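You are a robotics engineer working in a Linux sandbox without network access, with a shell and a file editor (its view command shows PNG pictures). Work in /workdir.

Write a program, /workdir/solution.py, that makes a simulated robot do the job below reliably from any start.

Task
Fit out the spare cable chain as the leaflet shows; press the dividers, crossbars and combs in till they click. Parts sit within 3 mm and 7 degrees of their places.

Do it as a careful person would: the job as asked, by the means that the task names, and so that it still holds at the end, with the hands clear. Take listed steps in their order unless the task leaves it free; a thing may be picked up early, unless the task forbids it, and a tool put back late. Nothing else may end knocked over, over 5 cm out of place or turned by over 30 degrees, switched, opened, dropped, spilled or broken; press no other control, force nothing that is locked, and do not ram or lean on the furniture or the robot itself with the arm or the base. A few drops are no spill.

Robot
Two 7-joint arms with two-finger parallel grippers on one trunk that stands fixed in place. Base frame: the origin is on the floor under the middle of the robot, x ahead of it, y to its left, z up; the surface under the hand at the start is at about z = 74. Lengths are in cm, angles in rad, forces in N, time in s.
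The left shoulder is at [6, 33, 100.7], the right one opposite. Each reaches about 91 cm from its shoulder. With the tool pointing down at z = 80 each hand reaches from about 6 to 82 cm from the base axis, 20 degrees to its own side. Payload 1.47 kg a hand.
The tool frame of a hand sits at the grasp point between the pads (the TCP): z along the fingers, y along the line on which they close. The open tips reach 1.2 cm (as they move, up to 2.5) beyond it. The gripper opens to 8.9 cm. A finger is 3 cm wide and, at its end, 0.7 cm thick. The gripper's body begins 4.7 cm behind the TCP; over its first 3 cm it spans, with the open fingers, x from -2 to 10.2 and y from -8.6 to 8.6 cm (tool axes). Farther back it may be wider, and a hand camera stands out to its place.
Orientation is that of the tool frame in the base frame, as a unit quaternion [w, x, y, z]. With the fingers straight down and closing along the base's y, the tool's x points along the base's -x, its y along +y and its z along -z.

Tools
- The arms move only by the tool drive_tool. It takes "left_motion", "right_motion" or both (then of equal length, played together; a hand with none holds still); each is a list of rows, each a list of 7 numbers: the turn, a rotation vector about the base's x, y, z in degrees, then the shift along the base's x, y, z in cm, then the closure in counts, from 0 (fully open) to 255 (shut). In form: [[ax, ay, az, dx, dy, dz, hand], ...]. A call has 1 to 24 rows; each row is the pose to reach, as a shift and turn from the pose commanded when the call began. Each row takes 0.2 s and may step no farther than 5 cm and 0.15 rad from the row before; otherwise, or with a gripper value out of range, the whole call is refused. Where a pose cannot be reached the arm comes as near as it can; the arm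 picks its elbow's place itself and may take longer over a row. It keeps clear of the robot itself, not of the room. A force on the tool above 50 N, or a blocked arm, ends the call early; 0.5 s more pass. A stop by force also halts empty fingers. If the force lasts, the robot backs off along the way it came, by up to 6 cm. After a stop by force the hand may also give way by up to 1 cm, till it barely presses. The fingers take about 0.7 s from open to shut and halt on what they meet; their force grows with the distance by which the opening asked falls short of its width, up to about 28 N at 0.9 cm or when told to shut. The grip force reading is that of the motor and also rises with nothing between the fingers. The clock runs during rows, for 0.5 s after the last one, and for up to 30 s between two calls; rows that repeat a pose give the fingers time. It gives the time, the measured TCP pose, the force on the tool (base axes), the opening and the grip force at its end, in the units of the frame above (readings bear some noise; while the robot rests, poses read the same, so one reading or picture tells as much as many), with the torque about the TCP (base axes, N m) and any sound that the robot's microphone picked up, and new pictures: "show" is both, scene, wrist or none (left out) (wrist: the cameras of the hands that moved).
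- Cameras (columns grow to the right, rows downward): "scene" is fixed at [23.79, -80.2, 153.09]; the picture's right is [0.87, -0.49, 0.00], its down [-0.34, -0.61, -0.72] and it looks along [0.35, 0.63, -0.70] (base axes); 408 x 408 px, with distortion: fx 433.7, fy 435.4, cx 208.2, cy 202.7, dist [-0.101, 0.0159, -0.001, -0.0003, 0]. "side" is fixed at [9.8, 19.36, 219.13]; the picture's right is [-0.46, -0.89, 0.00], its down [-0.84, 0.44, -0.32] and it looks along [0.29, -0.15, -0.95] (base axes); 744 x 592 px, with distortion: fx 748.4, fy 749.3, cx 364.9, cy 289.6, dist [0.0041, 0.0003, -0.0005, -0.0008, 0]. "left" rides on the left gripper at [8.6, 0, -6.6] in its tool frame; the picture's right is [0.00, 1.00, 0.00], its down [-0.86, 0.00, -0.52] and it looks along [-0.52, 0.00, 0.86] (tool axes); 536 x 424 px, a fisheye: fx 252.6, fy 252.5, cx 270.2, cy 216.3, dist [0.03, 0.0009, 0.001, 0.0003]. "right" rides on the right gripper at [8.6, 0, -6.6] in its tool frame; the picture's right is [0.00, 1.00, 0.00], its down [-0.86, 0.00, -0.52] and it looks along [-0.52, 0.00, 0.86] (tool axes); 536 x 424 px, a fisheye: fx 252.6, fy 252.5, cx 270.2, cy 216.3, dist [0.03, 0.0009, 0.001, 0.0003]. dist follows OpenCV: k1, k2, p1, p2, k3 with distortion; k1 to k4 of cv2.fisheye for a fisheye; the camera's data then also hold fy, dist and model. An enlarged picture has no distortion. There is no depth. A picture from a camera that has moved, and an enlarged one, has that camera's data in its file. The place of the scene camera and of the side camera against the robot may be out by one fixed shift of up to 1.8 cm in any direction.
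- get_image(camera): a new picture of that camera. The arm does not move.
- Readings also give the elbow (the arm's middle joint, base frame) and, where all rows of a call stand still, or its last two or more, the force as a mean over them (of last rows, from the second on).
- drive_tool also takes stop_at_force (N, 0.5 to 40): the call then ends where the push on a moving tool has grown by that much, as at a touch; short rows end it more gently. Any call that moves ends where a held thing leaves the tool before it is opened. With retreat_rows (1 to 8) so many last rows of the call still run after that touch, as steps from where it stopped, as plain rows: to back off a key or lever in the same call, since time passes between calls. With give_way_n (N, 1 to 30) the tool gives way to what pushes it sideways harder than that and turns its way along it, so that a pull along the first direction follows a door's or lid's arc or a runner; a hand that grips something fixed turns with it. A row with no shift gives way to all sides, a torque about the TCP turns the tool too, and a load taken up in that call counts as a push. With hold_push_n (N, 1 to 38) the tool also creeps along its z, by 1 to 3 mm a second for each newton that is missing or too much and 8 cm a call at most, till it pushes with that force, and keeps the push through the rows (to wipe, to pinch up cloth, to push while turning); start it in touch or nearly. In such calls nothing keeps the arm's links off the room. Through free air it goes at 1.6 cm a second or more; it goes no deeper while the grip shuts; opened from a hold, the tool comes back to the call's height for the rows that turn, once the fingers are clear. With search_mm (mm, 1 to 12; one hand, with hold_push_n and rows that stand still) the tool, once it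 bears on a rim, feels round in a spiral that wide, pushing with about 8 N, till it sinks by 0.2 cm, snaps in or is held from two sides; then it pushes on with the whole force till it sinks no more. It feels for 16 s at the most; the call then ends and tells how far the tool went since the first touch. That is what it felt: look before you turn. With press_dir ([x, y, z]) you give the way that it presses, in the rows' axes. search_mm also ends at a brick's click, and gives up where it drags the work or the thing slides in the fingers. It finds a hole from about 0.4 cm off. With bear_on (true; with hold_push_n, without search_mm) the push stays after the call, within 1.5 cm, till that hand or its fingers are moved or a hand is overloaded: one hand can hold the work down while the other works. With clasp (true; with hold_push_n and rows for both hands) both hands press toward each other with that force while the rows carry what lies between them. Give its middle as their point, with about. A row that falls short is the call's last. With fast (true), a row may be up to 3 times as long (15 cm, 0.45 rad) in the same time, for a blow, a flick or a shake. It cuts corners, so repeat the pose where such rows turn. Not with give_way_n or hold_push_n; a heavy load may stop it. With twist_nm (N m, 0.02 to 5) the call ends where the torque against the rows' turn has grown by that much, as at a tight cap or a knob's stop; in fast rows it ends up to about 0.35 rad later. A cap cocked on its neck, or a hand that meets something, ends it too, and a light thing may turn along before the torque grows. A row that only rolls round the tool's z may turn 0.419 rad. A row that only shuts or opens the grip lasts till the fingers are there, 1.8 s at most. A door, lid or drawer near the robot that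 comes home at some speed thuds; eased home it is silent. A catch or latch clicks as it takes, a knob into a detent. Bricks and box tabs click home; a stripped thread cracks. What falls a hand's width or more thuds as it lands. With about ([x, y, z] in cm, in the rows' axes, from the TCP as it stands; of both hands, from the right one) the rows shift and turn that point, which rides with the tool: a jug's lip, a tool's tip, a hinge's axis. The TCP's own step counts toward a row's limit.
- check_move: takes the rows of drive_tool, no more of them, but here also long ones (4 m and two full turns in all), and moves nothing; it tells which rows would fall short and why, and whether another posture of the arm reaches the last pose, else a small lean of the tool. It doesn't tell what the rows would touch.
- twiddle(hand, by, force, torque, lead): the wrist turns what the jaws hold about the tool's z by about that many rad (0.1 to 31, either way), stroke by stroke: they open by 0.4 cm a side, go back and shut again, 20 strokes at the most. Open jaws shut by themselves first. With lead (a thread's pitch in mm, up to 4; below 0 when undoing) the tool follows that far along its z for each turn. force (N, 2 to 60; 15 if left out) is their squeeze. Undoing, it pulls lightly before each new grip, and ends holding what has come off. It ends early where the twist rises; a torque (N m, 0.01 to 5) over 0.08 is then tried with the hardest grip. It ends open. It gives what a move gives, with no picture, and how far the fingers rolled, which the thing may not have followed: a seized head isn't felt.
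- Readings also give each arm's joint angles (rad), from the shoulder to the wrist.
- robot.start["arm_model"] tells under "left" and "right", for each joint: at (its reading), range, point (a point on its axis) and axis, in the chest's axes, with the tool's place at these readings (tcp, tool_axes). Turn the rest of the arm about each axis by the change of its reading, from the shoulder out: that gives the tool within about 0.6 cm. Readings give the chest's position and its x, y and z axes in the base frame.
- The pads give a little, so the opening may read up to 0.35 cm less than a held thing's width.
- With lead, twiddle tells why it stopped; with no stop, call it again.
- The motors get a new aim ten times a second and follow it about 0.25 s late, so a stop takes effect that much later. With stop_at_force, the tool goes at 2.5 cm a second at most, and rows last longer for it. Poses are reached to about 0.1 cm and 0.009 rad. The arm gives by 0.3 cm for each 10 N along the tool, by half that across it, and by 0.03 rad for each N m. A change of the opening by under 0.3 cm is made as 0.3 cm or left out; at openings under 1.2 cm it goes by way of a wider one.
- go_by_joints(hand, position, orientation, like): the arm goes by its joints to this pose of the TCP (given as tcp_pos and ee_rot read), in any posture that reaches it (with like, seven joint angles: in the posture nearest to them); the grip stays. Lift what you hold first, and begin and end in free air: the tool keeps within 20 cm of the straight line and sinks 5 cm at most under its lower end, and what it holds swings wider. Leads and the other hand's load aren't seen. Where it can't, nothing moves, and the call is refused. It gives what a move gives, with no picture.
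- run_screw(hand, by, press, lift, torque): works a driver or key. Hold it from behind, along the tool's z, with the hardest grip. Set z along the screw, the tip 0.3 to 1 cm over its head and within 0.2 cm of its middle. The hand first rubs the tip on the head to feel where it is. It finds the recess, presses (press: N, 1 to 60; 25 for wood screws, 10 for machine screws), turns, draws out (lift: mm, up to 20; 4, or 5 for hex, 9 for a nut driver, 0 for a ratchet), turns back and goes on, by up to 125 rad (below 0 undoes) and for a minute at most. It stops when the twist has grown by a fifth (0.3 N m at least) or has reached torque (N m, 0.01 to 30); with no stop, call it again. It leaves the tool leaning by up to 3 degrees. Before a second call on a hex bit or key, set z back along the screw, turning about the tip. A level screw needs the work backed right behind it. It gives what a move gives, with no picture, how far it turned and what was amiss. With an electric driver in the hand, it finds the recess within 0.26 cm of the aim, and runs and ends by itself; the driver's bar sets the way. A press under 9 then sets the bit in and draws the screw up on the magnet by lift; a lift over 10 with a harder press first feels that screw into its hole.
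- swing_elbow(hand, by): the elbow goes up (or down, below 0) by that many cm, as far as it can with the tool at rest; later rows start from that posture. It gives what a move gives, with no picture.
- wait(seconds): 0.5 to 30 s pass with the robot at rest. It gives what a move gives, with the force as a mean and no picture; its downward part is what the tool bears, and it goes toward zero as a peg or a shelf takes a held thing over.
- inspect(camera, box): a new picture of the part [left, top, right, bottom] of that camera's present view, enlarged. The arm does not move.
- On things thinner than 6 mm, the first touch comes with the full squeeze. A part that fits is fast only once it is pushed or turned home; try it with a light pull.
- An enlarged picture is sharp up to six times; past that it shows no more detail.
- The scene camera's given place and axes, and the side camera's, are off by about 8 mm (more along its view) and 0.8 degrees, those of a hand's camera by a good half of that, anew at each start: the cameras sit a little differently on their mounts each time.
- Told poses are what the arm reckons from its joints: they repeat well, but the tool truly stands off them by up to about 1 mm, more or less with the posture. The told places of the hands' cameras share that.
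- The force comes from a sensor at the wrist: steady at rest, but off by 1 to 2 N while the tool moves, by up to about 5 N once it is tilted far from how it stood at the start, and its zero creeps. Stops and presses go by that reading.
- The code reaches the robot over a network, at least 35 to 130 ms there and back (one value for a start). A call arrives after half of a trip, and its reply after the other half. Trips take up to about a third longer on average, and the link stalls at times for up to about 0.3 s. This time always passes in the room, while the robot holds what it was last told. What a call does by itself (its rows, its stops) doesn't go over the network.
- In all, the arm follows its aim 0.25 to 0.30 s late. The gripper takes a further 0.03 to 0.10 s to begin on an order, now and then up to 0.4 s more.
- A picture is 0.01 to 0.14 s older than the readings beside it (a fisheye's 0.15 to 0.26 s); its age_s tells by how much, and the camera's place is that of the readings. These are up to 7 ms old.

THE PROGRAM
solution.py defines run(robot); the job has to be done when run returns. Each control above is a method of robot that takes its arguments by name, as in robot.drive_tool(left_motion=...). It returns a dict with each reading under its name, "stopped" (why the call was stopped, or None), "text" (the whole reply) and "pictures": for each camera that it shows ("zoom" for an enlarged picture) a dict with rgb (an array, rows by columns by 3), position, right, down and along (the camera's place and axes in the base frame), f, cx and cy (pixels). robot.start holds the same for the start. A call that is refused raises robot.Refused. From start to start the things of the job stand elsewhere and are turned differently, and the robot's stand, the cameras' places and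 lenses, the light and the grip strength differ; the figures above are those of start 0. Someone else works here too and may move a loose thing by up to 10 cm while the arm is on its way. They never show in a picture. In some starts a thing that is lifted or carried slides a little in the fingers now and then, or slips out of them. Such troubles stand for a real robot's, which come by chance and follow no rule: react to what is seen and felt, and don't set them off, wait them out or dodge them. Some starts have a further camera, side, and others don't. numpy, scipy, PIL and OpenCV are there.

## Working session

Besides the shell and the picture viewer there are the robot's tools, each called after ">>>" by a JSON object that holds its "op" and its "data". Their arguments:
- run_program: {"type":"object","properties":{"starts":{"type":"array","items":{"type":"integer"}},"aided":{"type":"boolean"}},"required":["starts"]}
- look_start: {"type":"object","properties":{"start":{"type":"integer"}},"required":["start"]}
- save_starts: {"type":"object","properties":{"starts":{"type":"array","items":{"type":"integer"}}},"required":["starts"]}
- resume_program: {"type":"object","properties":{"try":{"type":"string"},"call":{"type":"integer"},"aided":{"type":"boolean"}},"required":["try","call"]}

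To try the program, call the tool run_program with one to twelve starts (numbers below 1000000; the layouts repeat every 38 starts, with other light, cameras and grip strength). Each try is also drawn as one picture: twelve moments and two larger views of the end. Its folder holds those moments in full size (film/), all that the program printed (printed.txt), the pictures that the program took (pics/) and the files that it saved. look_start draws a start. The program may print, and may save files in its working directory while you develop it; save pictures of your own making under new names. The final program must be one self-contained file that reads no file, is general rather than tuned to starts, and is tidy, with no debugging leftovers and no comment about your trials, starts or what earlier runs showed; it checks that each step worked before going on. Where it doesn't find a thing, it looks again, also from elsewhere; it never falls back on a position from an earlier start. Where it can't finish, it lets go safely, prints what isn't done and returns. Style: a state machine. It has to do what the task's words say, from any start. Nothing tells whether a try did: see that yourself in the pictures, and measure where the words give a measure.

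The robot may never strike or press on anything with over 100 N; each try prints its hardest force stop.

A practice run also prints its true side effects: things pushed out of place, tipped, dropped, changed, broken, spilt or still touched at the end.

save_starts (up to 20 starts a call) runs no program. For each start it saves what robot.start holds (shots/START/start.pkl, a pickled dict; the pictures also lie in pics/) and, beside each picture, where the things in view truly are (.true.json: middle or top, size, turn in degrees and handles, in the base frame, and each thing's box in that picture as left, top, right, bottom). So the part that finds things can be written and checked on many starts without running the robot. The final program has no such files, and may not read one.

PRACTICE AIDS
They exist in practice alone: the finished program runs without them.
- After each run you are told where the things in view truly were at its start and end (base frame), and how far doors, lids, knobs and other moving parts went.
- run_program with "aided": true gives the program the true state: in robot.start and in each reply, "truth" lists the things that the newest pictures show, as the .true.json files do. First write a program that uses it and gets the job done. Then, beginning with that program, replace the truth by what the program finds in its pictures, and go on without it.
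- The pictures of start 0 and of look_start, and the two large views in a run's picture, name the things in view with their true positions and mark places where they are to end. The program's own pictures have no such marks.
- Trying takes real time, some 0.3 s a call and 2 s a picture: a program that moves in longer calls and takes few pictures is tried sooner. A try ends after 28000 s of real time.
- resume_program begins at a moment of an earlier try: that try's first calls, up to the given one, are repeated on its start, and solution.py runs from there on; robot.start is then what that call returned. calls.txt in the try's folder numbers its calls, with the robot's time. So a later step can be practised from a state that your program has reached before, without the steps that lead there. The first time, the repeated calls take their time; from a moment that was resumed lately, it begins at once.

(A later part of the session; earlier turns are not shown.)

```bash
cd /workdir && cat src/g_plan.py
```

```text
# ---------------------------------------------------------------------------
# Planning grasps. A grasp is the pose of the tool in the part's frame.
# ---------------------------------------------------------------------------
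SAFE = TABLE + 15   # the height at which the tool may swing about
HOVER = 9.0         # how far before a grasp the hand stops to look


class Pinch:
    """A way to close the jaws on a part: along one of its axes, between low and high, with the
    pads on the patches (boxes that are flat across that axis), in contact over at least that spread."""

    def __init__(self, shape, axis, low, high, patches_, step, cost=0.0, spread=0.25):
        self.shape, self.axis, self.step, self.cost, self.spread = shape, np.eye(3)[axis], step, cost, spread
        self.width, self.middle = high - low, (low + high) / 2
        grids = [np.meshgrid(*[np.linspace(a, b, int((b - a) / 0.16) + 1 + (b > a)) for a, b in zip(p.min(0), p.max(0))])
                 for p in patches_]
        self.contacts = np.vstack([np.stack(grid, -1).reshape(-1, 3) for grid in grids]) + self.middle * self.axis
        skin = shape.skin(0.3)
        self.juts = skin[np.abs(skin[:, axis] - self.middle) > self.width / 2 + 0.02]

    def rate(self, grasps):
        """How deep the pads bite, how widely the contact is spread, and the cost of that."""
        x, _, z = np.moveaxis(apply(inverse(grasps).astype(np.float32), self.contacts), 2, 0)
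        depth = tip_of(self.width) - 0.12 - z
        covered = (np.abs(x) < 1.35) & (depth > 0) & (depth < 3.7)
        count = np.maximum(covered.sum(1), 1)
        bite = (depth * covered).max(1)
        spread = np.sqrt(sum((covered * (v - ((v * covered).sum(1) / count)[:, None]) ** 2).sum(1) for v in (x, z)) / count)
        shallow = 0.4 / (np.minimum(bite, 1.2) + 0.01) + 12 * np.maximum(0.42 - bite, 0)
        return bite, spread, self.cost + 0.5 / (spread + 0.01) + shallow

    def see(self, view, hold, colour):
        """The pose of the part between the pads, from a view that is given in the tool's frame. It is
        taken to sit near hold unless another pose fits clearly better."""
        axis = hold[:3, :3] @ self.axis
        upright = turn(np.cross(axis, Y * np.sign(axis[1])), angle(axis, Y * np.sign(axis[1])))
        hold = pose(upright[:3, :3] @ hold[:3, :3], hold[:3, 3])
        hold = shift(0, -apply(hold, self.middle * self.axis)[1], 0) @ hold
        free = np.r_[self.axis, 1 - self.axis] * ([0.1] * 3 + [0.2] * 3)
        small = view.reduced(min(1.0, 35 / view.scale(hold[:3, 3])))
        tint, fine = small.tint(colour), view.tint(colour)
        fits = []
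        for spread in (0.0, 1.0, 4.0):
            guesses = [hold]
            if spread:
                guesses = search(self.shape, scatter(hold, spread * free, 2500), [small], free + 0.004, [tint], 120, 6, 0.6)
            for guess in guesses:
                fit = fit_edges(self.shape, guess, [view], np.geomspace(0.15, 0.03, 5),
                                belief(guess, 0.004 + free * (0.4 if spread else 0.12)), 0.008)
                fit.score = (0.8 * fit.score + 0.2 * colour_merit(self.shape, fit.T, view, fine)
                             - 0.05 * bool(spread) - 0.05 * min(apart(self.shape, fit.T, hold), 2))
                fits.append(fit)
            if max(fit.score for fit in fits) > 0.8 - 0.2 * spread:
                break
        return max(fits, key=lambda fit: fit.score)

    @cached_property
    def grasps(self):
        """All usable grasps of this kind, with their bites, spreads and costs."""
        found = []
        for R in turn(self.axis, np.arange(0, 360, 15.0)) @ frame(np.roll(self.axis, 1), self.axis):
            x, _, z = (self.contacts @ R[:3, :3]).T
            places = []
            for offset in self.step * np.arange(np.ceil((x.min() - 1) / self.step), (x.max() + 1) / self.step):
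                top = z[np.abs(x - offset) < 1.35].min(initial=99)
                places += [(offset, self.middle, top + depth - tip_of(self.width))
                           for depth in (0.26, 0.36, 0.5, 0.62, 0.75, 0.9, 1.05, 1.25, 1.6, 1.95, 2.3, 2.7)]
            grasps = R @ pose(pos=places)
            bite, spread, cost = self.rate(grasps)
            jx, _, jz = np.moveaxis(apply(inverse(grasps), self.juts), 2, 0)
            good = ~((np.abs(jx) < 1.75) & (jz < tip_of(self.width) + 0.15)).any(1) & (bite > 0.12) & (spread > self.spread)
            good &= apply(inverse(grasps), self.shape.corners)[..., 2].min(1) > -4.2
            found += [(grasps[good] @ flip, bite[good], spread[good], cost[good]) for flip in (np.eye(4), HALF_TURN)]
        return [np.concatenate(column) for column in zip(*found)]


def both_ends(make):
    return [make(1), make(-1)]


PINCHES = {
    DIVIDERS: [Pinch(DIVIDER, 0, -1.3, 1.3, [box(0, 0.4, (-1.2, 2.2)), box(0, 1.2, (-1.6, -1.3))], 0.3),
               Pinch(DIVIDER, 1, -0.2, 0.2, [box(2.6, 0, (-1.3, 0.4)),
                                             *both_ends(lambda s: box((s * 0.7, s * 1.3), 0, (0.5, 2.2)))], 0.3),
               Pinch(DIVIDER, 1, -0.6, 0.6, [box(2.6, 0, (-1.6, -1.3))], 0.3, 0.5),
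               Pinch(DIVIDER, 2, -2.2, 2.2, both_ends(lambda s: box((s * 0.4, s * 0.9), 0.4, 0)), 0.25, 0.3, 0.18)],
    SHELVES: [Pinch(SHELF, 0, -1.2, 1.2, [box(0, 3.0, 0.4)], 0.4),
              Pinch(SHELF, 1, -2.6, 2.6, [box(1.0, 0, 0.4)], 0.3),
              Pinch(SHELF, 2, -0.2, 0.2, [box(2.4, 3.0, 0)], 0.6, 0.5)],
    CROSSBARS: [Pinch(CROSSBAR, 0, -1.1, 1.1, [box(0, 11.6, (0, 0.7))], 0.7),
                Pinch(CROSSBAR, 2, 0, 0.7, [box(2.2, 8.4, 0)], 1.0, 0.5)],
    COMBS: [Pinch(COMB, 0, -0.6, 0.6, [box(0, 8.8, (-1.3, -0.1)),
                                       *[box(0, (y - 0.1, y + 0.1), (0.1, 1.9)) for y in 1.3 * np.arange(-3, 4)]], 0.45),
            Pinch(COMB, 2, -1.9, 1.9, [box(0.88, 6.0, 0)], 0.35),
            Pinch(COMB, 2, -1.3, 1.9, both_ends(lambda s: box(1.2, (s * 3.5, s * 4.3), 0)), 0.2, 1.5, 0.3)],
}
SEATS = {
    DIVIDERS: [shift(x, y, 2.75) @ turn(Z, 90) for y in (PITCH, -PITCH) for x in (DIVIDER_X, -DIVIDER_X)],
    SHELVES: [shift(0, y, 3.35) @ turn(Z, 90) for y in (PITCH, -PITCH)],
    CROSSBARS: [shift(0, k * PITCH, 5.1) @ turn(Z, 90) for k in range(-2, 3)],
    COMBS: [shift(0, y, 2.45) @ turn(Z, 90) for y in (COMB_Y, -COMB_Y)],
}
# The pinch by which a part is set in, and the most lean, the most offset and the least bite for that.
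SETTING = {DIVIDERS: (1, 32, 0.5, 1.6), SHELVES: (1, 32, 0.5, 0.75), CROSSBARS: (0, 32, 1.6, 0.4), COMBS: (0, 32, 1.1, 1.4)}


def setting_cost(kind, pinch, grasps, bite, cost, slack=1.0):
    """What it costs to set a part in with these grasps; infinite where it won't do."""
    which, lean, offset, least = SETTING[kind]
    tips = grasps[:, :3, 3] + (tip_of(pinch.width) - bite[:, None] / 2) * grasps[:, :3, 2]
    off = np.linalg.norm(tips[:, :2], axis=1)
    leaning = np.min([angle(grasps[:, :3, 2], -T[2, :3]) for T in kind.shape.alike], axis=0)
    good = (pinch is PINCHES[kind][which]) & (leaning < lean * slack) & (off < offset * slack) & (bite > least / slack)
    return np.where(good, cost + 0.06 * leaning + 0.8 * off, np.inf)


SHUT_TIPS = faces_of(box(3.0, 1.4, (tip_of(0) - 4, tip_of(0))))


@lru_cache(maxsize=64)
def probes(opening):
    """Points on the gripper in groups, each with the margins (sideways, down) that it needs."""
    fine, coarse, tip = fingers(opening).skin(0.35), fingers(opening).skin(0.6), tip_of(opening)
    corners = fingers(opening).corners
    return [(corners[corners[:, 2] > tip - 0.45], 0.15, 0.02), (PALM.corners, 1.2, 0.6),
            (fine[fine[:, 2] > tip - 2.0], 0.15, 0.02), (coarse[coarse[:, 2] <= tip - 2.0], 0.3, 0.1),
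            (PALM.skin(1.6), 1.2, 0.6)]


def fits_in(relief, poses, opening, room=0.0):
    """At which of the poses the gripper keeps clear of the relief, with that much room to spare sideways."""
    free = np.ones(len(poses), bool)
    for points, sideways, down in probes(round(opening, 1)):
        left = np.flatnonzero(free)
        for k in range(0, len(left), 500):
            some = left[k:k + 500]
            free[some] = relief.clearance(apply(poses[some], points), sideways + room).min(1) > down
    return free


def back(T, length):
    return T @ shift(0, 0, -length)


def raised(T, height):
    return shift(0, 0, height) @ T


def above(arm, T, height=SAFE):
    """The poses at that height above T, drawn in a little where the arm is stretched."""
    T = np.array(T)
    inward = unit((arm.joints.shoulder - T[..., :3, 3]) * [1, 1, 0])
    T[..., 2, 3] = np.maximum(T[..., 2, 3], height)
    T[..., :3, 3] += inward * np.clip(arm.joints.stretch(T) - arm.joints.SPAN + 3, 0, 5)[..., None]
    return T


def hands_apart(giver, giver_width, taker, taker_width):
    """The least distance between two grippers while one takes over from the other."""
    least = np.inf
    for a, wide_a, b, wide_b in ((giver, giver_width, taker, taker_width), (taker, taker_width, giver, giver_width)):
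        for opening, lengths in ((wide_b, (0,)), (wide_b + 1.0, (0, 1.5, 4))):
            points = np.vstack([group[0] for group in probes(round(opening, 1))[2:]])
            for length in lengths:
                local = apply(inverse(a) @ back(b, length), points)
                local = local[np.linalg.norm(local, axis=1) < 20]
                least = min(least, fingers(round(wide_a, 1)).distance(local).min(), PALM.distance(local).min() - 0.5)
    return least


class Pick:
    def __init__(self, arm, pinch, grasp, opening, q, cost, sequel):
        self.arm, self.pinch, self.grasp, self.opening, self.q = arm, pinch, grasp, opening, q
        self.cost, self.sequel = cost, sequel


class Planner:
    """Plans for one part, in the world as it stands. seats: the places that are open to it."""

    def __init__(self, world, arms, thing, seats):
        self.world, self.arms, self.thing, self.kind, self.seats = world, arms, thing, thing.kind, seats
        self.relief = world.relief(thing)

    def other(self, arm):
        return self.arms[self.arms.index(arm) - 1]

    @staticmethod
    def cheapest(arm, paths, costs, batch=20, batches=4):
        """Of the paths that the arm can follow, the (index, cost, first joint angles) of the cheapest."""
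        stretch = arm.joints.stretch(paths).max(1)
        guess = costs + np.where(stretch < arm.joints.SPAN, 0.1 * np.maximum(stretch - arm.joints.SPAN + 4, 0) ** 2, np.inf)
        order = np.argsort(guess)[:np.isfinite(guess).sum()]
        first = np.unique(np.round(paths[order, 0, :3, :2].reshape(-1, 6) * 6), True, axis=0)[1]
        order = order[np.sort(first)]
        found = []
        for k in range(0, min(len(order), batch * batches), batch):
            some = order[k:k + batch]
            q, strain = arm.joints.postures(paths[some])
            found += [(j, costs[j] + s, angles) for j, s, angles in zip(some, strain, q) if np.isfinite(s)]
            if found:
                break
        return sorted(found, key=lambda entry: entry[1])

    def settings(self, arm, pinch, grasps, costs):
        """For each grasp the least cost of setting the part in with it, and the seat's pose for that."""
        best, seats = np.full(len(grasps), np.inf), np.zeros((len(grasps), 4, 4))
        usable = np.flatnonzero(np.isfinite(costs))
        for rank, seat in enumerate(self.seats if len(usable) else ()):
            for T in seat @ self.kind.shape.alike:
                tools = self.world.chain @ T @ grasps[usable]
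                free = (tools[:, 2, 2] < -0.5) & (arm.joints.stretch(tools) < arm.joints.SPAN)
                for opening in (pinch.width, pinch.width + 0.6):
                    free[free] = fits_in(self.relief, tools[free], opening)
                if not free.any():
                    continue
                tools = tools[free]
                _, first, group = np.unique(np.round(tools[:, :3, :2].reshape(-1, 6) * 20), True, True, axis=0)
                paths = np.stack([above(arm, tools[first]), tools[first]], 1)
                total = costs[usable[free]] + arm.joints.postures(paths)[1][group.ravel()] + 0.02 * rank
                better = usable[free][total < best[usable[free]]]
                best[better], seats[better] = total[total < best[usable[free]]], T
            if np.isfinite(best).any() and self.kind is DIVIDERS and best.min() < 2:
                break
        return best, seats

    @lru_cache(maxsize=2)
    def takings(self, arm):
        """The pinch, and a choice of grasps with their costs, by which the arm could set the part in."""
        pinch = PINCHES[self.kind][SETTING[self.kind][0]]
        grasps, bite, _, cost = pinch.grasps
        costs, _ = self.settings(arm, pinch, grasps, setting_cost(self.kind, pinch, grasps, bite, cost))
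        order = np.argsort(costs)[:np.isfinite(costs).sum()]
        return pinch, grasps[order], costs[order]

    def passings(self, arm, pinch, grasps):
        """For each grasp the cost of passing the part on to the other arm, as far as a quick test tells,
        for each of the other's takings."""
        theirs, takings, costs = self.takings(self.other(arm))
        corners = fingers(round(pinch.width + 0.5, 1)).corners
        corners = np.vstack([corners[corners[:, 2] > tip_of(pinch.width) - 5], PALM.corners[16:32]])
        table = np.full((len(grasps), min(len(takings), 30)), np.inf)
        chosen = evenly(len(takings), 30) if len(takings) > 60 else np.arange(table.shape[1])
        for column, k in enumerate(chosen):
            open_angle = np.flatnonzero(grasps[:, :3, 2] @ takings[k, :3, 2] < 0.4)
            points = apply(inverse(takings[k]) @ grasps[open_angle], corners).reshape(-1, 3).astype(np.float32)
            distance = fingers(round(theirs.width + 0.5, 1)).distance(points).reshape(-1, len(corners)).min(1)
            table[open_angle, column] = np.where(distance > 0.25, costs[k] + 2 * np.maximum(0.6 - distance, 0), np.inf)
        return table, takings[chosen]

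    def meeting(self, arm, grasp, taking):
        """Where the part changes hands: its pose, and the joint angles of giver and taker."""
        taker = self.other(arm)
        across = unit(grasp[:3, 2] - taking[:3, 2]) * -arm.side
        between = grasp[:3, 2] + taking[:3, 2]
        between = between if np.linalg.norm(between) > 0.2 else -(grasp[:3, 0] + 0.5 * taking[:3, 0])
        own = frame(between - (between @ across) * across, across)
        turns = turn(Y, np.array([180, 160, 140, 120, 200, 100, 70, 40, 0, -40, -80, -120])) @ inverse(own)
        parts = np.concatenate([shift(x, 0, SAFE + 3) @ turns for x in (44, 52)])
        giving = np.stack([parts @ grasp, back(parts @ grasp, 7)], 1)
        taken = np.stack([back(parts @ taking, 7), parts @ taking], 1)
        (q_giver, strain_giver), (q_taker, strain_taker) = arm.joints.postures(giving), taker.joints.postures(taken)
        costs = strain_giver + strain_taker
        for tools in (*giving.transpose(1, 0, 2, 3), *taken.transpose(1, 0, 2, 3)):
            costs[~fits_in(self.relief, raised(tools, -2.5), 5.0, 1.0)] = np.inf
        k = costs.argmin()
        return (parts[k], q_giver[k], q_taker[k]) if np.isfinite(costs[k]) else None

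    def passing(self, arm, pinch, grasp, least=0.3):
        """How the other arm takes the part over: (cost, its pinch, its grasp, the meeting), or None."""
        theirs = self.takings(self.other(arm))[0]
        table, takings = self.passings(arm, pinch, grasp[None])
        for k in np.argsort(table[0])[:min(8, np.isfinite(table).sum())]:
            if hands_apart(grasp, pinch.width, takings[k], theirs.width) > least:
                meeting = self.meeting(arm, grasp, takings[k])
                if meeting:
                    return table[0, k], theirs, takings[k], meeting
        return None

    def free_grasps(self, arm, pinch):
        """The grasps that the arm may get at where the part lies, with their openings and costs."""
        grasps, bite, _, cost = pinch.grasps
        tools = self.thing.T @ grasps
        chosen = np.flatnonzero((tools[:, 2, 2] < -0.3) & (arm.joints.stretch(tools) < arm.joints.SPAN))
        for length, opening in ((0, pinch.width + 0.5), (0, pinch.width), (1.5, pinch.width + 0.5), (4, pinch.width + 0.5)):
            chosen = chosen[fits_in(self.relief, back(tools[chosen], length), opening)]
        tools = tools[chosen]
        easy = fits_in(self.relief, tools, pinch.width + 0.8, 0.15)
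        roomy = easy & fits_in(self.relief, tools, pinch.width + 1.3, 0.45)
        extra = 0.02 * angle(tools[:, :3, 2], -Z) + 1.0 * ~easy + 0.6 * ~roomy
        for miss in self.thing.misses:
            length, degrees = gap(miss, tools)
            extra += 2.5 * np.exp(-(length / 1.5) ** 2 - (degrees / 30) ** 2)
        return grasps[chosen], bite[chosen], cost[chosen], extra, pinch.width + 0.5 + 0.3 * easy + 0.5 * roomy

    def picks(self, arm, pinch):
        """The arm's best pick with that pinch for each sequel: set in, pass on, lay aside."""
        grasps, bite, firmness, extra, openings = self.free_grasps(arm, pinch)
        if not len(grasps):
            return
        tools = self.thing.T @ grasps
        paths = np.stack([above(arm, back(tools, HOVER)), back(tools, HOVER), tools,
                          above(arm, raised(tools, 7))], 1)
        sequels = {"set": lambda: self.settings(arm, pinch, grasps,
                                                setting_cost(self.kind, pinch, grasps, bite, 0 * firmness))[0],
                   "pass": lambda: 1.5 + self.passings(arm, pinch, grasps)[0].min(1, initial=np.inf),
                   "lay": lambda: 7.0 + 0.3 * np.linalg.norm(tools[:, :3, 3] - self.thing.place, axis=1)}
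        for sequel, further in sequels.items():
            if sequel != "lay" and not self.seats:
                continue
            for k, cost, q in self.cheapest(arm, paths, firmness + extra + further())[:6]:
                if sequel != "pass" or self.passing(arm, pinch, grasps[k], 0.4):
                    yield Pick(arm, pinch, grasps[k], openings[k], q, cost, sequel)
                    if sequel == "set" and cost < 4:
                        return
                    break

    def pick(self):
        found = [pick for arm in self.arms for pinch in PINCHES[self.kind] for pick in self.picks(arm, pinch)]
        return min(found, key=lambda pick: pick.cost, default=None)

    def laying(self, arm, grasp):
        """Where the arm lays the part aside: the part's pose there and the joint angles above it, or None."""
        shape = self.kind.shape
        spots = np.array([[x, y, TABLE] for x in np.arange(34, 72, 2.0) for y in np.arange(-44, 45, 2.0)])
        ring = turn(Z, np.arange(0, 360, 10.0))[:, :3, 0]
        crowding = sum((self.relief.clearance(spots[:, None] + ring * r, 0.75) < -0.2).any(1) * weight
                       for r, weight in ((0, 99), (1.4, 99), (2.8, 99), (shape.radius - 1, 99), (shape.radius + 0.4, 99),
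                                         (shape.radius + 1.8, 5), (shape.radius + 3.2, 2), (shape.radius + 4.6, 1)))
        costs = crowding + 0.06 * np.linalg.norm((spots - [40, 0, TABLE]) * [1, 1.3, 0], axis=1)
        for rests in (self.kind.rests, [self.thing.T * np.pad(np.ones((3, 3)), (0, 1)) + np.diag([0, 0, 0, 1])]):
            turns = turn(Z, np.arange(0, 360, 30.0))[:, None, None] @ np.array(rests)[:, None] @ shape.alike
            odds = np.broadcast_to(np.arange(len(rests))[:, None] * 3.0, turns.shape[:3]).ravel()
            turns = turns.reshape(-1, 4, 4)
            for k in np.argsort(costs)[:min(12, (costs < 99).sum()):3]:
                parts = self.relief.settled(shape, shift(spots[k]) @ turns)
                drop = np.full(len(parts), np.inf)
                for height in (1.2, 0.8, 0.5, 0.25, 0.1, 0.03):
                    drop[fits_in(self.relief, raised(parts, height) @ grasp, arm.pinch.width)
                         & fits_in(self.relief, raised(parts, height) @ grasp, arm.pinch.width + 1.0)] = height
                parts[:, 2, 3] += np.minimum(drop, 2)
                tools = parts @ grasp
                paths = np.stack([above(arm, tools), tools, back(tools, 4)], 1)
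                for j, _, q in self.cheapest(arm, paths, odds + 5 * drop + 0.02 * angle(tools[:, :3, 2], -Z))[:1]:
                    return parts[j], q
        return None

    def lookout(self, arm, point, points, distance=26.0):
        """Two poses side by side from which the arm's camera sees the points well, with the joint angles
        and the cost; or None."""
        sights = np.concatenate([[np.eye(4)]] + [turn(Z, np.arange(0, 360, 45.0)) @ turn(Y, lean) for lean in (18, 35, 50)])
        bodies = self.world.bodies(self.thing, point, 12)
        hidden = [np.any([shape.hides(apply(inverse(T), point + distance * sight[:3, 2]), apply(inverse(T), points), 0.3)
                          for shape, T in bodies] + [np.zeros(len(points), bool)], axis=0).mean() for sight in sights]
        cameras = (shift(point) @ sights @ shift(0, 0, distance))[:, None] @ turn(Z, np.arange(0, 360, 45.0)) @ DOWN
        tools = (cameras @ turn(X, -17) @ inverse(arm.mount)).reshape(-1, 4, 4)
        paths = np.stack([tools @ shift(0, s, 0) for s in (-4.5, 4.5)], 1)
        paths[..., 2, 3] += np.maximum(SAFE - 1 - paths[..., 2, 3].min(1, keepdims=True), 0)
        costs = np.repeat(8 * np.array(hidden) + 0.03 * angle(sights[:, :3, 2], Z), 8) + 0.01 * angle(tools[:, :3, 2], -Z)
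        for side in paths.transpose(1, 0, 2, 3):
            costs[~fits_in(self.relief, raised(side, -2), OPEN, 1.0)] = np.inf
        for k, cost, q in self.cheapest(arm, paths, costs)[:1]:
            return paths[k], q, cost
        return None

    def pushing(self):
        """How to press on top of the part: the arm, the tool's pose and the joint angles above it; or None."""
        top = self.thing.place + Z * self.kind.shape.corners[:, 2].max()
        tools = back(pose(pos=top) @ turn(Z, np.arange(0, 360, 90.0)) @ DOWN, tip_of(0))
        costs = np.where(fits_in(self.relief, raised(tools, -0.2), 0), np.abs(tools[:, 0, 0]), np.inf)
        found = [(cost, arm, tools[k], q) for arm in self.arms
                 for k, cost, q in self.cheapest(arm, np.stack([above(arm, back(tools, HOVER)), tools], 1), costs)]
        return min(found, key=lambda entry: entry[0])[1:] if found else None

    def shoves(self, arm):
        """Poses of the arm's shut finger tips close beside the part, the ways in which they would shove it, and costs."""
        shape, T = self.kind.shape, self.thing.T
        points = apply(T, shape.skin(shape.radius / 6))
        level = np.percentile(points[:, 2] - self.relief.clearance(points), 90) + 0.12
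        outward = unit((self.thing.place - arm.joints.shoulder) * [1, 1, 0])
        along = frame(Z, outward)
        leans = [turn(X, -np.array([0, 20, 35, 50, 62]))] + [turn(Z, way) @ turn(X, [-22]) @ turn(Z, -way) for way in (72, 144, 216, 288)]
        turns = (along @ np.concatenate(leans)[:, None] @ turn(Z, np.arange(0, 360, 45.0)) @ DOWN).reshape(-1, 4, 4)
        turns[:, :3, 3] = -turns[:, :3, 2] * tip_of(0)
        turns[:, 2, 3] += level - apply(turns, probes(0)[0][0])[..., 2].min(1)
        lines = np.concatenate([shift(*self.thing.place[:2], 0) @ turn(Z, np.arange(0, 360, 30.0)) @ shift(-12, aside, 0)
                                for aside in np.linspace(-1.2, 1.2, 7) * shape.radius])
        tools = (pose(pos=lines[:, :3, 3])[:, None] @ turns).reshape(-1, 4, 4)
        ways = np.repeat(lines[:, :3, 0], len(turns), 0)
        outside = apply(inverse(tools), points).astype(np.float32) @ SHUT_TIPS[:, :3].T + SHUT_TIPS[:, 3]
        rate = ways[:, None] @ tools[:, :3, :3] @ SHUT_TIPS[:, :3].T + 1e-6
        enter, leave = np.where(rate > 0, outside / rate, 0).max(2), np.where(rate < 0, outside / rate, 99).min(2)
        free = np.where(enter < leave, enter, 99).min(1)
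        tools[:, :3, 3] += ways * (free - 0.5)[:, None]
        chosen = np.flatnonzero((free < 99) & (arm.joints.stretch(tools) < arm.joints.SPAN - 0.5))
        whole = self.world.relief()
        for length in (0, 1.5, 4):
            chosen = chosen[fits_in(whole, back(tools[chosen], length), 0)]
        return tools[chosen], ways[chosen], 0.02 * angle(tools[chosen, :3, 2], -Z) + ~fits_in(whole, tools[chosen], 0, 0.15)

    def shoved(self, tools, ways, step=0.25):
        """Slide the part in thought. Yields, for several lengths, the shoves that get so far and its poses then."""
        shape = self.kind.shape
        skin = shape.skin(shape.radius / 6)
        start = apply(self.thing.T, skin)
        sunk, inertia = np.minimum(self.relief.clearance(start), 0), start[:, :2].var(0).sum()
        alive, T = np.arange(len(tools)), np.tile(self.thing.T, (len(tools), 1, 1))
        for length in np.arange(0.5 + step, 12.1, step):
            tips, rows = pose(pos=ways[alive] * length) @ tools[alive], np.arange(len(alive))
            normals = tips[:, :3, :3] @ SHUT_TIPS[:, :3].T
            level = np.linalg.norm(normals[:, :2], axis=1) + 1e-6
            for again in (False, True):
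                points = apply(T, skin)
                depths = -(apply(inverse(tips), points) @ SHUT_TIPS[:, :3].T + SHUT_TIPS[:, 3]) / level[:, None]
                point = depths.min(2).argmax(1)
                face = depths[rows, point].argmin(1)
                depth, normal = depths[rows, point, face], unit(normals[rows, :, face] * [1, 1, 0])
                if not again:
                    good = (depth > 0) & (level[rows, face] > 0.75)
                middle = apply(T, shape.middle[None])[:, 0]
                force, lever = normal + 0.6 * ways[alive], points[rows, point] - middle
                spin = np.cross(lever, force) * Z / inertia
                size = np.maximum(depth, 0) / np.maximum(((force + np.cross(spin, lever)) * normal).sum(1), 0.3)
                T = pose(pos=middle) @ twist(np.c_[spin, force] * size[:, None]) @ pose(pos=-middle) @ T
            good &= (self.relief.clearance(apply(T, skin)) - sunk < -0.25).sum(1) < 2
            if length % 1 == 0:
                good[good] = fits_in(self.relief, tips[good], 0)
            alive, T = alive[good], T[good]
            if not len(alive):
                return
            if length in (1, 2, 3, 4, 6, 8, 10, 12):
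                yield length, alive, T

    def ease(self, ends):
        """The cost of picking the part up, were it slid to these poses."""
        shape, start = self.kind.shape, self.thing.T
        lowest = apply(start, shape.corners)[:, 2].min()
        ends = ends.copy()
        ends[:, 2, 3] = np.minimum(self.relief.settled(shape, ends)[:, 2, 3], start[2, 3])
        best = 25 + 0.3 * np.min([np.linalg.norm(ends[:, :3, 3] - arm.joints.shoulder, axis=1) for arm in self.arms], 0)
        best -= self.relief.clearance(apply(ends, shape.skin(1.0)), 2.4).clip(None, 0).mean(1)
        for pinch in PINCHES[self.kind]:
            grasps, bite, _, cost = pinch.grasps
            tools = start @ grasps
            chosen = np.flatnonzero((bite > 0.45) & (tools[:, 2, 2] < -0.4))
            chosen = chosen[fits_in(Relief([], lowest), tools[chosen], pinch.width + 0.5)]
            chosen = chosen[np.argsort(cost[chosen])]
            chosen = chosen[np.sort(np.unique(np.round(tools[chosen, :3].reshape(-1, 12) * np.tile([3, 3, 3, 0.6], 3)), True, axis=0)[1])]
            for k in chosen[:60]:
                tools = ends @ grasps[k]
                stretch = np.min([arm.joints.stretch(tools) for arm in self.arms], 0) - Kinematics.SPAN
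                total = cost[k] + 0.02 * angle(tools[0, :3, 2], -Z) + np.maximum(stretch + 3, 0) + 99 * (stretch > -0.5)
                for opening, room, more in ((0.6, 0, 2.0), (1.3, 0.45, 0.0)):
                    better = total + more < best
                    better[better] = fits_in(self.relief, tools[better], pinch.width + opening, room)
                    best[better] = total[better] + more
        return best

    def nudge(self):
        """A way to shove the part to where it can be picked up: its cost, the arm, the tool's first and last
        pose, the joint angles above them and the part's last pose; or None."""
        options = []
        for arm in self.arms:
            tools, ways, costs = self.shoves(arm)
            chosen = RANDOM.permutation(len(tools))[:900]
            for length, alive, ends in self.shoved(tools[chosen], ways[chosen]) if len(tools) else ():
                options += [(arm, tools[k], shift(length * ways[k]) @ tools[k], end, costs[k] + 0.2 * length)
                            for k, end in zip(chosen[alive], ends)]
        if not options:
            return None
        arms, first, last, ends, costs = map(np.array, zip(*options))
        _, some, group = np.unique(np.round(np.c_[ends[:, :2, 3] / 0.8, 5 * ends[:, :2, :3].reshape(-1, 6)]), True, True, axis=0)
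        costs = costs + self.ease(ends[some])[group.ravel()] + 0.5 * self.thing.setbacks * RANDOM.random(len(costs))
        found = []
        for arm in self.arms:
            paths = np.stack([above(arm, back(first, HOVER)), back(first, HOVER), first, last, back(last, 5)], 1)
            found += [(cost, arm, first[k], last[k], q, ends[k])
                      for k, cost, q in self.cheapest(arm, paths, np.where(arms == arm, costs, np.inf))[:1]]
        return min(found, key=lambda entry: entry[0], default=None)
```

```bash
cd /workdir && cat src/h_job.py
```

```text
# ---------------------------------------------------------------------------
# The job, as a state machine: each state is a method that returns the next one.
# ---------------------------------------------------------------------------
ORDER = (DIVIDERS, SHELVES, CROSSBARS, COMBS)
ENTRY = {DIVIDERS: 0.65, SHELVES: 1.8, CROSSBARS: 0.7, COMBS: 0.65}     # height over its seat at which a part enters
# Places (x, y to the arm's own side) and forward leans of the camera for a survey, and shifts for further ones.
SPOTS = np.array([(60, 42, 12), (76, 42, 22), (76, 14, 22), (60, 14, 12), (43, 14, 9), (43, 42, 9)], float)
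SPOT_SHIFTS = np.array([(0, 0, 0), (-6, -13, 0), (-3, 9, 8)], float)
PRESSES = (8, 14, 19, 24, 28, 32, 36)   # N
TRIALS = ((0.13, 0), (-0.13, 0), (0, 0.2), (0, -0.2), (0.26, 0), (-0.26, 0))    # shifts for a shelf that does not enter
PATIENCE = 16       # setbacks in a row before the job is given up


class Job:
    def __init__(self, robot):
        self.link = Link(robot)
        self.arms = [Arm(self.link, hand) for hand in HANDS]
        self.world = World()
        self.state = self.calibrate
        self.thing = self.arm = self.plan = self.seat = None
        self.surveys = self.fresh_surveys = self.setbacks = self.clicks = self.pops = 0

    def run(self):
        while self.state:
            try:
                self.state = self.state()
            except Setback as setback:
                print(f"{self.state.__name__}: {setback}")
                self.setbacks += 1
                if self.thing:
                    self.thing.setbacks += 1
                self.state = self.recover if self.setbacks < PATIENCE + 6 else None
            self.heed_pops()
        for kind in ORDER:
            if self.open_seats(kind):
                print(f"Not done: {len(self.open_seats(kind))} x {kind.name}")

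    # -- what is to be done ---------------------------------------------------
    def open_seats(self, kind):
        taken = [thing.seat for thing in self.world.of(kind) if thing.seat is not None]
        return [seat for seat in SEATS[kind] if all(gap(seat, other)[0] > 1 for other in taken)]

    def due(self):
        """The kind of part whose turn it is."""
        return next((kind for kind in ORDER if self.open_seats(kind)), None)

    def heed_pops(self):
        """A pop tells that one of the clicked parts near the hand has come loose."""
        if self.link.pops > self.pops:
            self.pops = self.link.pops
            for thing in self.world.things:
                if thing.seat is not None and thing.kind is not SHELVES:
                    thing.shaken |= bool(np.linalg.norm((thing.T - self.arm.T)[:2, 3]) < thing.shape.radius + 3)

    def planner(self, thing=None):
        thing = thing or self.thing
        ready = thing.kind is self.due() and not set(self.world.strays()) - {thing}
        return Planner(self.world, self.arms, thing, self.open_seats(thing.kind) if ready else [])

    # -- getting about --------------------------------------------------------
    def other(self, arm):
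        return self.arms[self.arms.index(arm) - 1]

    def rise(self, arm):
        if arm.aim[2, 3] < SAFE - 1.5:
            arm.glide(above(arm, arm.aim))

    def swing(self, arm, goal, q, detours=2):
        """Go to the goal by the joints; by way of a higher pose if something is in the way."""
        poses = arm.joints.forward(np.linspace(arm.q, q, 24))[0]
        relief = self.world.relief(arm.load)
        clear = fits_in(relief, raised(poses[2:-2], -1.5), arm.opening, 1.0).all()
        if arm.load:
            clear &= relief.clearance(apply(poses @ arm.hold, arm.load.shape.skin(1.0)), 1.2)[2:-2].min() > 1.5
        try:
            if clear:
                return arm.swing(goal, q)
        except Refusal:
            pass
        halfway = (arm.q + q) / 2
        stop = blend(arm.T, goal, 0.5)
        stop = above(arm, pose(arm.joints.forward(halfway)[0][0, :3, :3], stop[:3, 3]), stop[2, 3] + 7)
        halfway, there = arm.joints.solve(stop[None], halfway[None], 30)
        if not detours or not there[0]:
            raise Setback(f"the {arm.hand} arm finds no free way")
        self.swing(arm, stop, halfway[0], detours - 1)
        self.swing(arm, goal, q, detours - 1)

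    def travel(self, arm, goal, q=None, alone=True):
        """Take the arm to a pose at a safe height, with the other one out of its way."""
        if alone:
            self.park(self.other(arm))
        self.rise(arm)
        if q is None:
            (q,), (strain,) = arm.joints.postures(goal[None, None])
            if not np.isfinite(strain):
                raise Setback(f"the {arm.hand} arm cannot reach its goal")
        self.swing(arm, goal, q)

    def park(self, arm):
        if gap(arm.aim, arm.home)[0] > 1:
            self.travel(arm, arm.home, alone=False)

    def visit(self, arm, spot):
        x, y, lean = spot
        turned = HALF_TURN @ turn(Y, lean) @ DOWN
        self.travel(arm, shift(np.array([x, y * arm.side, TABLE + 39]) - apply(turned, MOUNT[:3, 3])) @ turned)

    # -- states: looking ------------------------------------------------------
    def calibrate(self):
        for arm in self.arms[::-1]:
            for spot in SPOTS[[5, 0, 4, 1]]:
                if arm.mount is MOUNT:
                    self.visit(arm, spot)
                    arm.calibrate()
        return self.survey

    def survey(self):
        views = []
        for arm in self.arms:
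            own = []
            for spot in SPOTS + SPOT_SHIFTS[self.surveys % len(SPOT_SHIFTS)]:
                self.visit(arm, spot)
                own += [arm.picture(box_) for box_ in ((85, 15, 315, 245), (225, 15, 455, 245))]
            arm.white = table_colour([view.rgb for view in own])
            views += [View(view.rgb, view.f, view.centre, view.T, view.blockers, arm.white) for view in own]
        self.surveys += 1
        self.fresh_surveys += 1
        self.world.update(views)
        return self.choose

    def choose(self):
        """Settle on the next part: one that has come loose or lies in the chain, else the handiest that is due."""
        world, kind = self.world, self.due()
        self.thing = next((thing for thing in world.things if thing.shaken), None)
        if self.setbacks >= PATIENCE:
            return self.finish
        if self.thing:
            return self.revisit
        if kind is None:
            return self.finish
        wanted = world.strays() or [thing for thing in world.of(kind) if thing.seat is None]
        if self.fresh_surveys < (0 if not world.missing() else 2 if wanted else 4):
            return self.survey
        if not wanted:
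            return self.finish
        self.thing = min(wanted, key=lambda thing: 2 * thing.setbacks + 6 * bool(world.burdens(thing))
                         + world.crowding(thing) - thing.place[2])
        return self.locate

    def look_at(self, radii):
        """Close views of the part from two sides; one pair for each radius."""
        thing, planner = self.thing, self.planner()
        points = apply(thing.T, thing.shape.skin(thing.shape.radius / 3))
        lookouts = [(arm, found) for arm in self.arms for found in [planner.lookout(arm, thing.place, points)] if found]
        if not lookouts:
            raise Setback(f"no view of the {thing.kind.name}")
        arm, (poses, q, _) = min(lookouts, key=lambda entry: entry[1][2] - 0.01 * entry[0].side * thing.place[1])
        self.arm = arm
        self.travel(arm, poses[0], q)
        for radius in radii:
            views = []
            for T in poses:
                arm.glide(T)
                views.append(arm.zoom(thing.place, thing.shape.radius + radius))
            yield views
            poses = poses[::-1]

    def locate(self):
        if self.setbacks >= PATIENCE:
            return self.finish
        for views in self.look_at((5, 13)):
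            if self.world.relocate(self.thing, views):
                return self.decide
        self.world.things.remove(self.thing)
        self.world.update(views)
        self.fresh_surveys = 1
        raise Setback(f"the {self.thing.kind.name} is not where it was")

    def decide(self):
        """Plan how to get hold of the part, or first shift it or what lies on it."""
        thing, planner = self.thing, self.planner()
        for burden in self.world.burdens(thing):
            if burden.setbacks <= thing.setbacks:
                self.thing = burden
                self.setbacks += 0.25
                return self.locate
        self.plan = planner.pick()
        if self.plan is None or self.plan.cost > 13:
            nudge = planner.nudge()
            if nudge and (self.plan is None or nudge[0] + 8 < self.plan.cost + thing.setbacks):
                self.plan = nudge[1:]
                return self.nudge
        if self.plan is None:
            raise Setback(f"no way to get at the {thing.kind.name}")
        return self.pick

    def approach(self, arm, tool, q, opening):
        """Stop short of a tool pose at the part, and look whether it is still as it was. Gives the
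        pose, corrected by what the arm's own camera sees."""
        thing, self.arm = self.thing, arm
        self.travel(arm, above(arm, back(tool, HOVER)), q)
        arm.jaws(opening)
        arm.glide(back(tool, HOVER))
        view = arm.zoom(thing.place, thing.shape.radius + 2.5)
        fit = self.world.verify(thing, thing.T, view, [0.17, 0.17, 0.04])
        if fit is None:
            return tool
        if fit.score < 0.45 or apart(thing.shape, fit.T, thing.T) > 0.7:
            raise Setback(f"the {thing.kind.name} does not lie as it did")
        return fit.T @ inverse(thing.T) @ tool

    # -- states: getting hold of a part ---------------------------------------
    def pick(self):
        thing, plan = self.thing, self.plan
        arm = plan.arm
        tool = self.approach(arm, thing.T @ plan.grasp, plan.q, plan.opening)
        thing.misses.append(tool)
        arm.glide(back(tool, 3.0))
        if arm.move(tool, 0.3, stop_at_force=5) and gap(arm.T, tool)[0] > 0.25:
            raise Setback(f"the fingers met something on their way to the {thing.kind.name}")
        arm.grip(thing, plan.pinch, inverse(arm.T) @ tool @ inverse(plan.grasp))
        if arm.move(raised(arm.aim, 4), 0.5, stop_at_force=12):
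            raise Setback(f"the {thing.kind.name} is caught or has slipped")
        self.rise(arm)
        thing.misses = []
        return self.measure

    def nudge(self):
        """Shove the part to an open place with the shut finger tips."""
        arm, first, last, q, end = self.plan
        tool = self.approach(arm, first, q, 0)
        arm.glide(back(tool, 3.0))
        if arm.move(tool, 0.3, stop_at_force=4):
            if gap(arm.T, tool)[0] > 0.3:
                raise Setback(f"the fingers met something beside the {self.thing.kind.name}")
            arm.glide(raised(arm.T, 0.1))
        start, way = arm.T, (last - first)[:3, 3]
        arm.move(shift(way) @ arm.aim, 0.4, stop_at_force=6)
        self.thing.T = blend(self.thing.T, end, (arm.T - start)[:3, 3] @ way / (way @ way))
        arm.glide(shift(-0.3 * unit(way)) @ arm.T)
        arm.glide(back(arm.aim, 4))
        self.setbacks += 0.5
        return self.locate

    def measure(self):
        """See how the part sits in the hand, and choose what to do with it."""
        arm, planner = self.arm, self.planner()
        arm.measure()
        grasp = inverse(arm.hold)
        bite, _, cost = arm.pinch.rate(grasp[None])
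        costs, seats = planner.settings(arm, arm.pinch, grasp[None],
                                        setting_cost(self.thing.kind, arm.pinch, grasp[None], bite, cost, 1.5))
        if np.isfinite(costs[0]):
            self.seat = seats[0]
            return self.carry
        self.plan = planner.passing(arm, arm.pinch, grasp) if planner.seats else None
        return self.hand_over if self.plan else self.lay

    def hand_over(self):
        _, pinch, taking, (part, q_giver, q_taker) = self.plan
        thing, giver, taker = self.thing, self.arm, self.other(self.arm)
        giving = part @ inverse(giver.hold)
        self.travel(giver, giving, q_giver)
        giver.measure()
        part = giver.T @ giver.hold
        taker.jaws(pinch.width + 1.0)
        self.travel(taker, shift(0, 8 * taker.side, 0) @ back(part @ taking, 7), q_taker, alone=False)
        taker.glide(back(part @ taking, 5))
        view = taker.zoom(part[:3, 3], thing.shape.radius + 1.5).reduced(1, gripper(giver.T, giver.opening))
        fit = fit_edges(thing.shape, best_shift(thing.shape, part, [view], [0.12] * 3, 0.06), [view],
                        (0.15, 0.12, 0.08, 0.06, 0.05), belief(part, [0.02] * 3 + [0.08] * 3))
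        if fit.score > 0.45:
            part = fit.T
        taker.glide(back(part @ taking, 3))
        if taker.move(part @ taking, 0.3, stop_at_force=5):
            taker.glide(back(taker.aim, 6))
            raise Setback("the hands met")
        try:
            taker.grip(thing, pinch, inverse(taking))
        except Setback:
            taker.glide(back(taker.aim, 6))
            raise
        self.arm = taker
        giver.release(1.0)
        giver.glide(back(giver.aim, 6))
        giver.glide(shift(0, 8 * giver.side, 0) @ giver.aim)
        self.park(giver)
        return self.measure

    def lay(self):
        """Lay the part down at an open place that both arms reach."""
        arm, thing = self.arm, self.thing
        found = self.planner().laying(arm, inverse(arm.hold))
        if not found:
            raise Setback(f"no place to lay the {thing.kind.name} down")
        part, q = found
        tool = part @ inverse(arm.hold)
        self.travel(arm, above(arm, tool), q)
        arm.glide(raised(tool, 1.2))
        arm.move(raised(tool, -0.1), 0.15, stop_at_force=4)
        thing.T = self.world.relief(thing).settled(thing.shape, (arm.T @ arm.hold)[None])[0]
        arm.release(1.0)
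        arm.glide(back(arm.aim, 4))
        self.setbacks += 0.5
        return self.locate if thing.kind is self.due() else self.choose

    # -- states: putting it in ------------------------------------------------
    def seated(self):
        """The tool's pose with the held part at its seat."""
        return self.world.chain @ self.seat @ inverse(self.arm.hold)

    def carry(self):
        arm = self.arm
        tool = self.seated()
        over = above(arm, tool)
        self.travel(arm, over, arm.joints.postures(np.array([[over, tool]]))[0][0])
        return self.align

    def align(self):
        """Over the seat, see the chain and the part with the same camera."""
        arm, world = self.arm, self.world
        for height in (7.0, 2.5):
            arm.glide(raised(self.seated(), ENTRY[self.thing.kind] + height))
            place = (world.chain @ self.seat)[:3, 3]
            world.refit_chain([arm.zoom(place, 9)], place, self.thing)
            if height > 5:
                arm.measure()
        return self.insert

    def proud(self):
        """How high the held part is over its seat."""
        return (self.arm.T @ self.arm.hold - self.world.chain @ self.seat)[2, 3]

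    def clicked(self):
        return self.link.clicks > self.clicks

    def insert(self):
        """Lower the part into its place. If it comes down on the rim, feel for the place; a shelf, which
        could lever the dividers out, is lifted and tried a little to one side instead."""
        arm, shelf = self.arm, self.thing.kind is SHELVES
        self.clicks = self.link.clicks
        for x, y in ((0, 0), *TRIALS[:shelf * len(TRIALS)]):
            goal = shift(x, y, 0) @ self.seated()
            arm.glide(raised(goal, ENTRY[self.thing.kind] + 0.4))
            arm.move(raised(goal, -0.2), 0.12, stop_at_force=5)
            entered = self.proud() < 0.4
            if not entered and not shelf:
                touch = self.proud()
                held = arm.move(arm.aim, hold_push_n=8, search_mm=5, press_dir=[0, 0, -1])
                entered = self.proud() < (0.6 if held or self.proud() < touch - 0.3 else 0.4)
            if entered or self.clicked():
                return self.let_go if shelf else self.press
            arm.glide(raised(arm.aim, ENTRY[self.thing.kind] + 0.4 - self.proud()))
        raise Setback(f"the {self.thing.kind.name} does not go in")

    def force_home(self):
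        """Press straight down, harder and harder, till there is a click or the tool slips."""
        arm, start = self.arm, self.arm.T
        for force in PRESSES:
            if self.clicked() or gap(start, arm.T)[0] > 0.6:
                break
            arm.bear(force)
        arm.bear(0)
        arm.aim = arm.T

    def press(self):
        self.force_home()
        return self.let_go

    def let_go(self):
        arm = self.arm
        self.thing.T = self.world.chain @ self.seat
        arm.release(0.6)
        arm.glide(back(arm.aim, 2.5), 1.0)
        return self.check

    def in_place(self, views):
        thing = self.thing
        fits = filter(None, (self.world.verify(thing, thing.T, view, [0.1, 0.1, 0.08]) for view in views))
        return any(fit.score > 0.45 and apart(thing.shape, fit.T, thing.T) < 0.45 for fit in fits)

    def check(self):
        """See that the part sits in its place, and that it has clicked."""
        arm, thing = self.arm, self.thing
        arm.glide(raised(arm.aim, 5))
        if not self.in_place([arm.zoom(thing.place, thing.shape.radius + 1.5)]):
            views = next(self.look_at((4,)))
            self.world.refit_chain(views, thing.place, thing)
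            thing.T = self.world.chain @ self.seat
            if not self.in_place(views):
                raise Setback(f"the {thing.kind.name} is not in its place")
        if thing.kind is not SHELVES and not self.clicked():
            return self.push
        thing.seat, self.setbacks = self.seat, 0
        return self.choose

    def revisit(self):
        """Go back to a fitted part that may have come loose."""
        thing = self.thing
        self.seat, thing.seat = thing.seat, None
        self.clicks = self.link.clicks
        if not self.in_place(next(self.look_at((4,)))):
            thing.shaken = False
            raise Setback(f"the {thing.kind.name} has left its place")
        return self.push

    def push(self):
        """Press a part that stands in its place home with the shut finger tips."""
        thing, shaken = self.thing, self.thing.shaken
        thing.shaken = False
        found = self.planner().pushing()
        if not found:
            raise Setback(f"no way to press the {thing.kind.name}")
        self.arm, tool, q = found
        tool = self.approach(self.arm, tool, q, 0)
        self.arm.glide(raised(tool, 3))
        self.arm.glide(raised(tool, 0.8))
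        if self.arm.move(raised(tool, -0.3), 0.12, stop_at_force=5):
            self.force_home()
        self.arm.glide(raised(self.arm.aim, 2.5))
        if shaken:
            self.clicks = -1    # one that was fast all along takes the push without a sound
        if not self.clicked():
            raise Setback(f"the {thing.kind.name} does not click")
        return self.check

    # -- states: after a setback, and at the end ------------------------------
    def recover(self):
        """Draw back, and go on from whatever is the case."""
        for arm in self.arms:
            arm.aim = arm.T
            if arm.load and arm.opening < 0.15:
                self.world.things.remove(arm.load)
                arm.load = self.thing = None
                self.fresh_surveys = 1
            if arm.aim[2, 3] < SAFE - 1.5:
                arm.glide(raised(arm.aim, 2) if arm.load else back(arm.aim, 3), 1.0)
                self.rise(arm)
        self.arm = next((arm for arm in self.arms if arm.load), self.arm)
        if self.arm and self.arm.load:
            if self.setbacks >= PATIENCE + 2 or self.thing.setbacks % 5 == 0:
                return self.put_down
            return self.measure if self.thing.setbacks % 5 < 3 and self.setbacks < PATIENCE else self.lay
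        if self.setbacks % 5 >= 4:
            return self.survey
        return self.locate if self.thing in self.world.things and self.thing.setbacks % 2 else self.choose

    def put_down(self):
        """Lower whatever the hand holds straight down till it rests, and let go."""
        arm = self.arm
        arm.move(raised(arm.aim, TABLE - arm.aim[2, 3]), 0.4, stop_at_force=4)
        self.thing.T = arm.T @ arm.hold
        arm.release(1.0)
        arm.glide(raised(arm.aim, 4))
        return self.locate

    def finish(self):
        for arm in self.arms:
            self.park(arm)
        return None


def run(robot):
    Job(robot).run()
```

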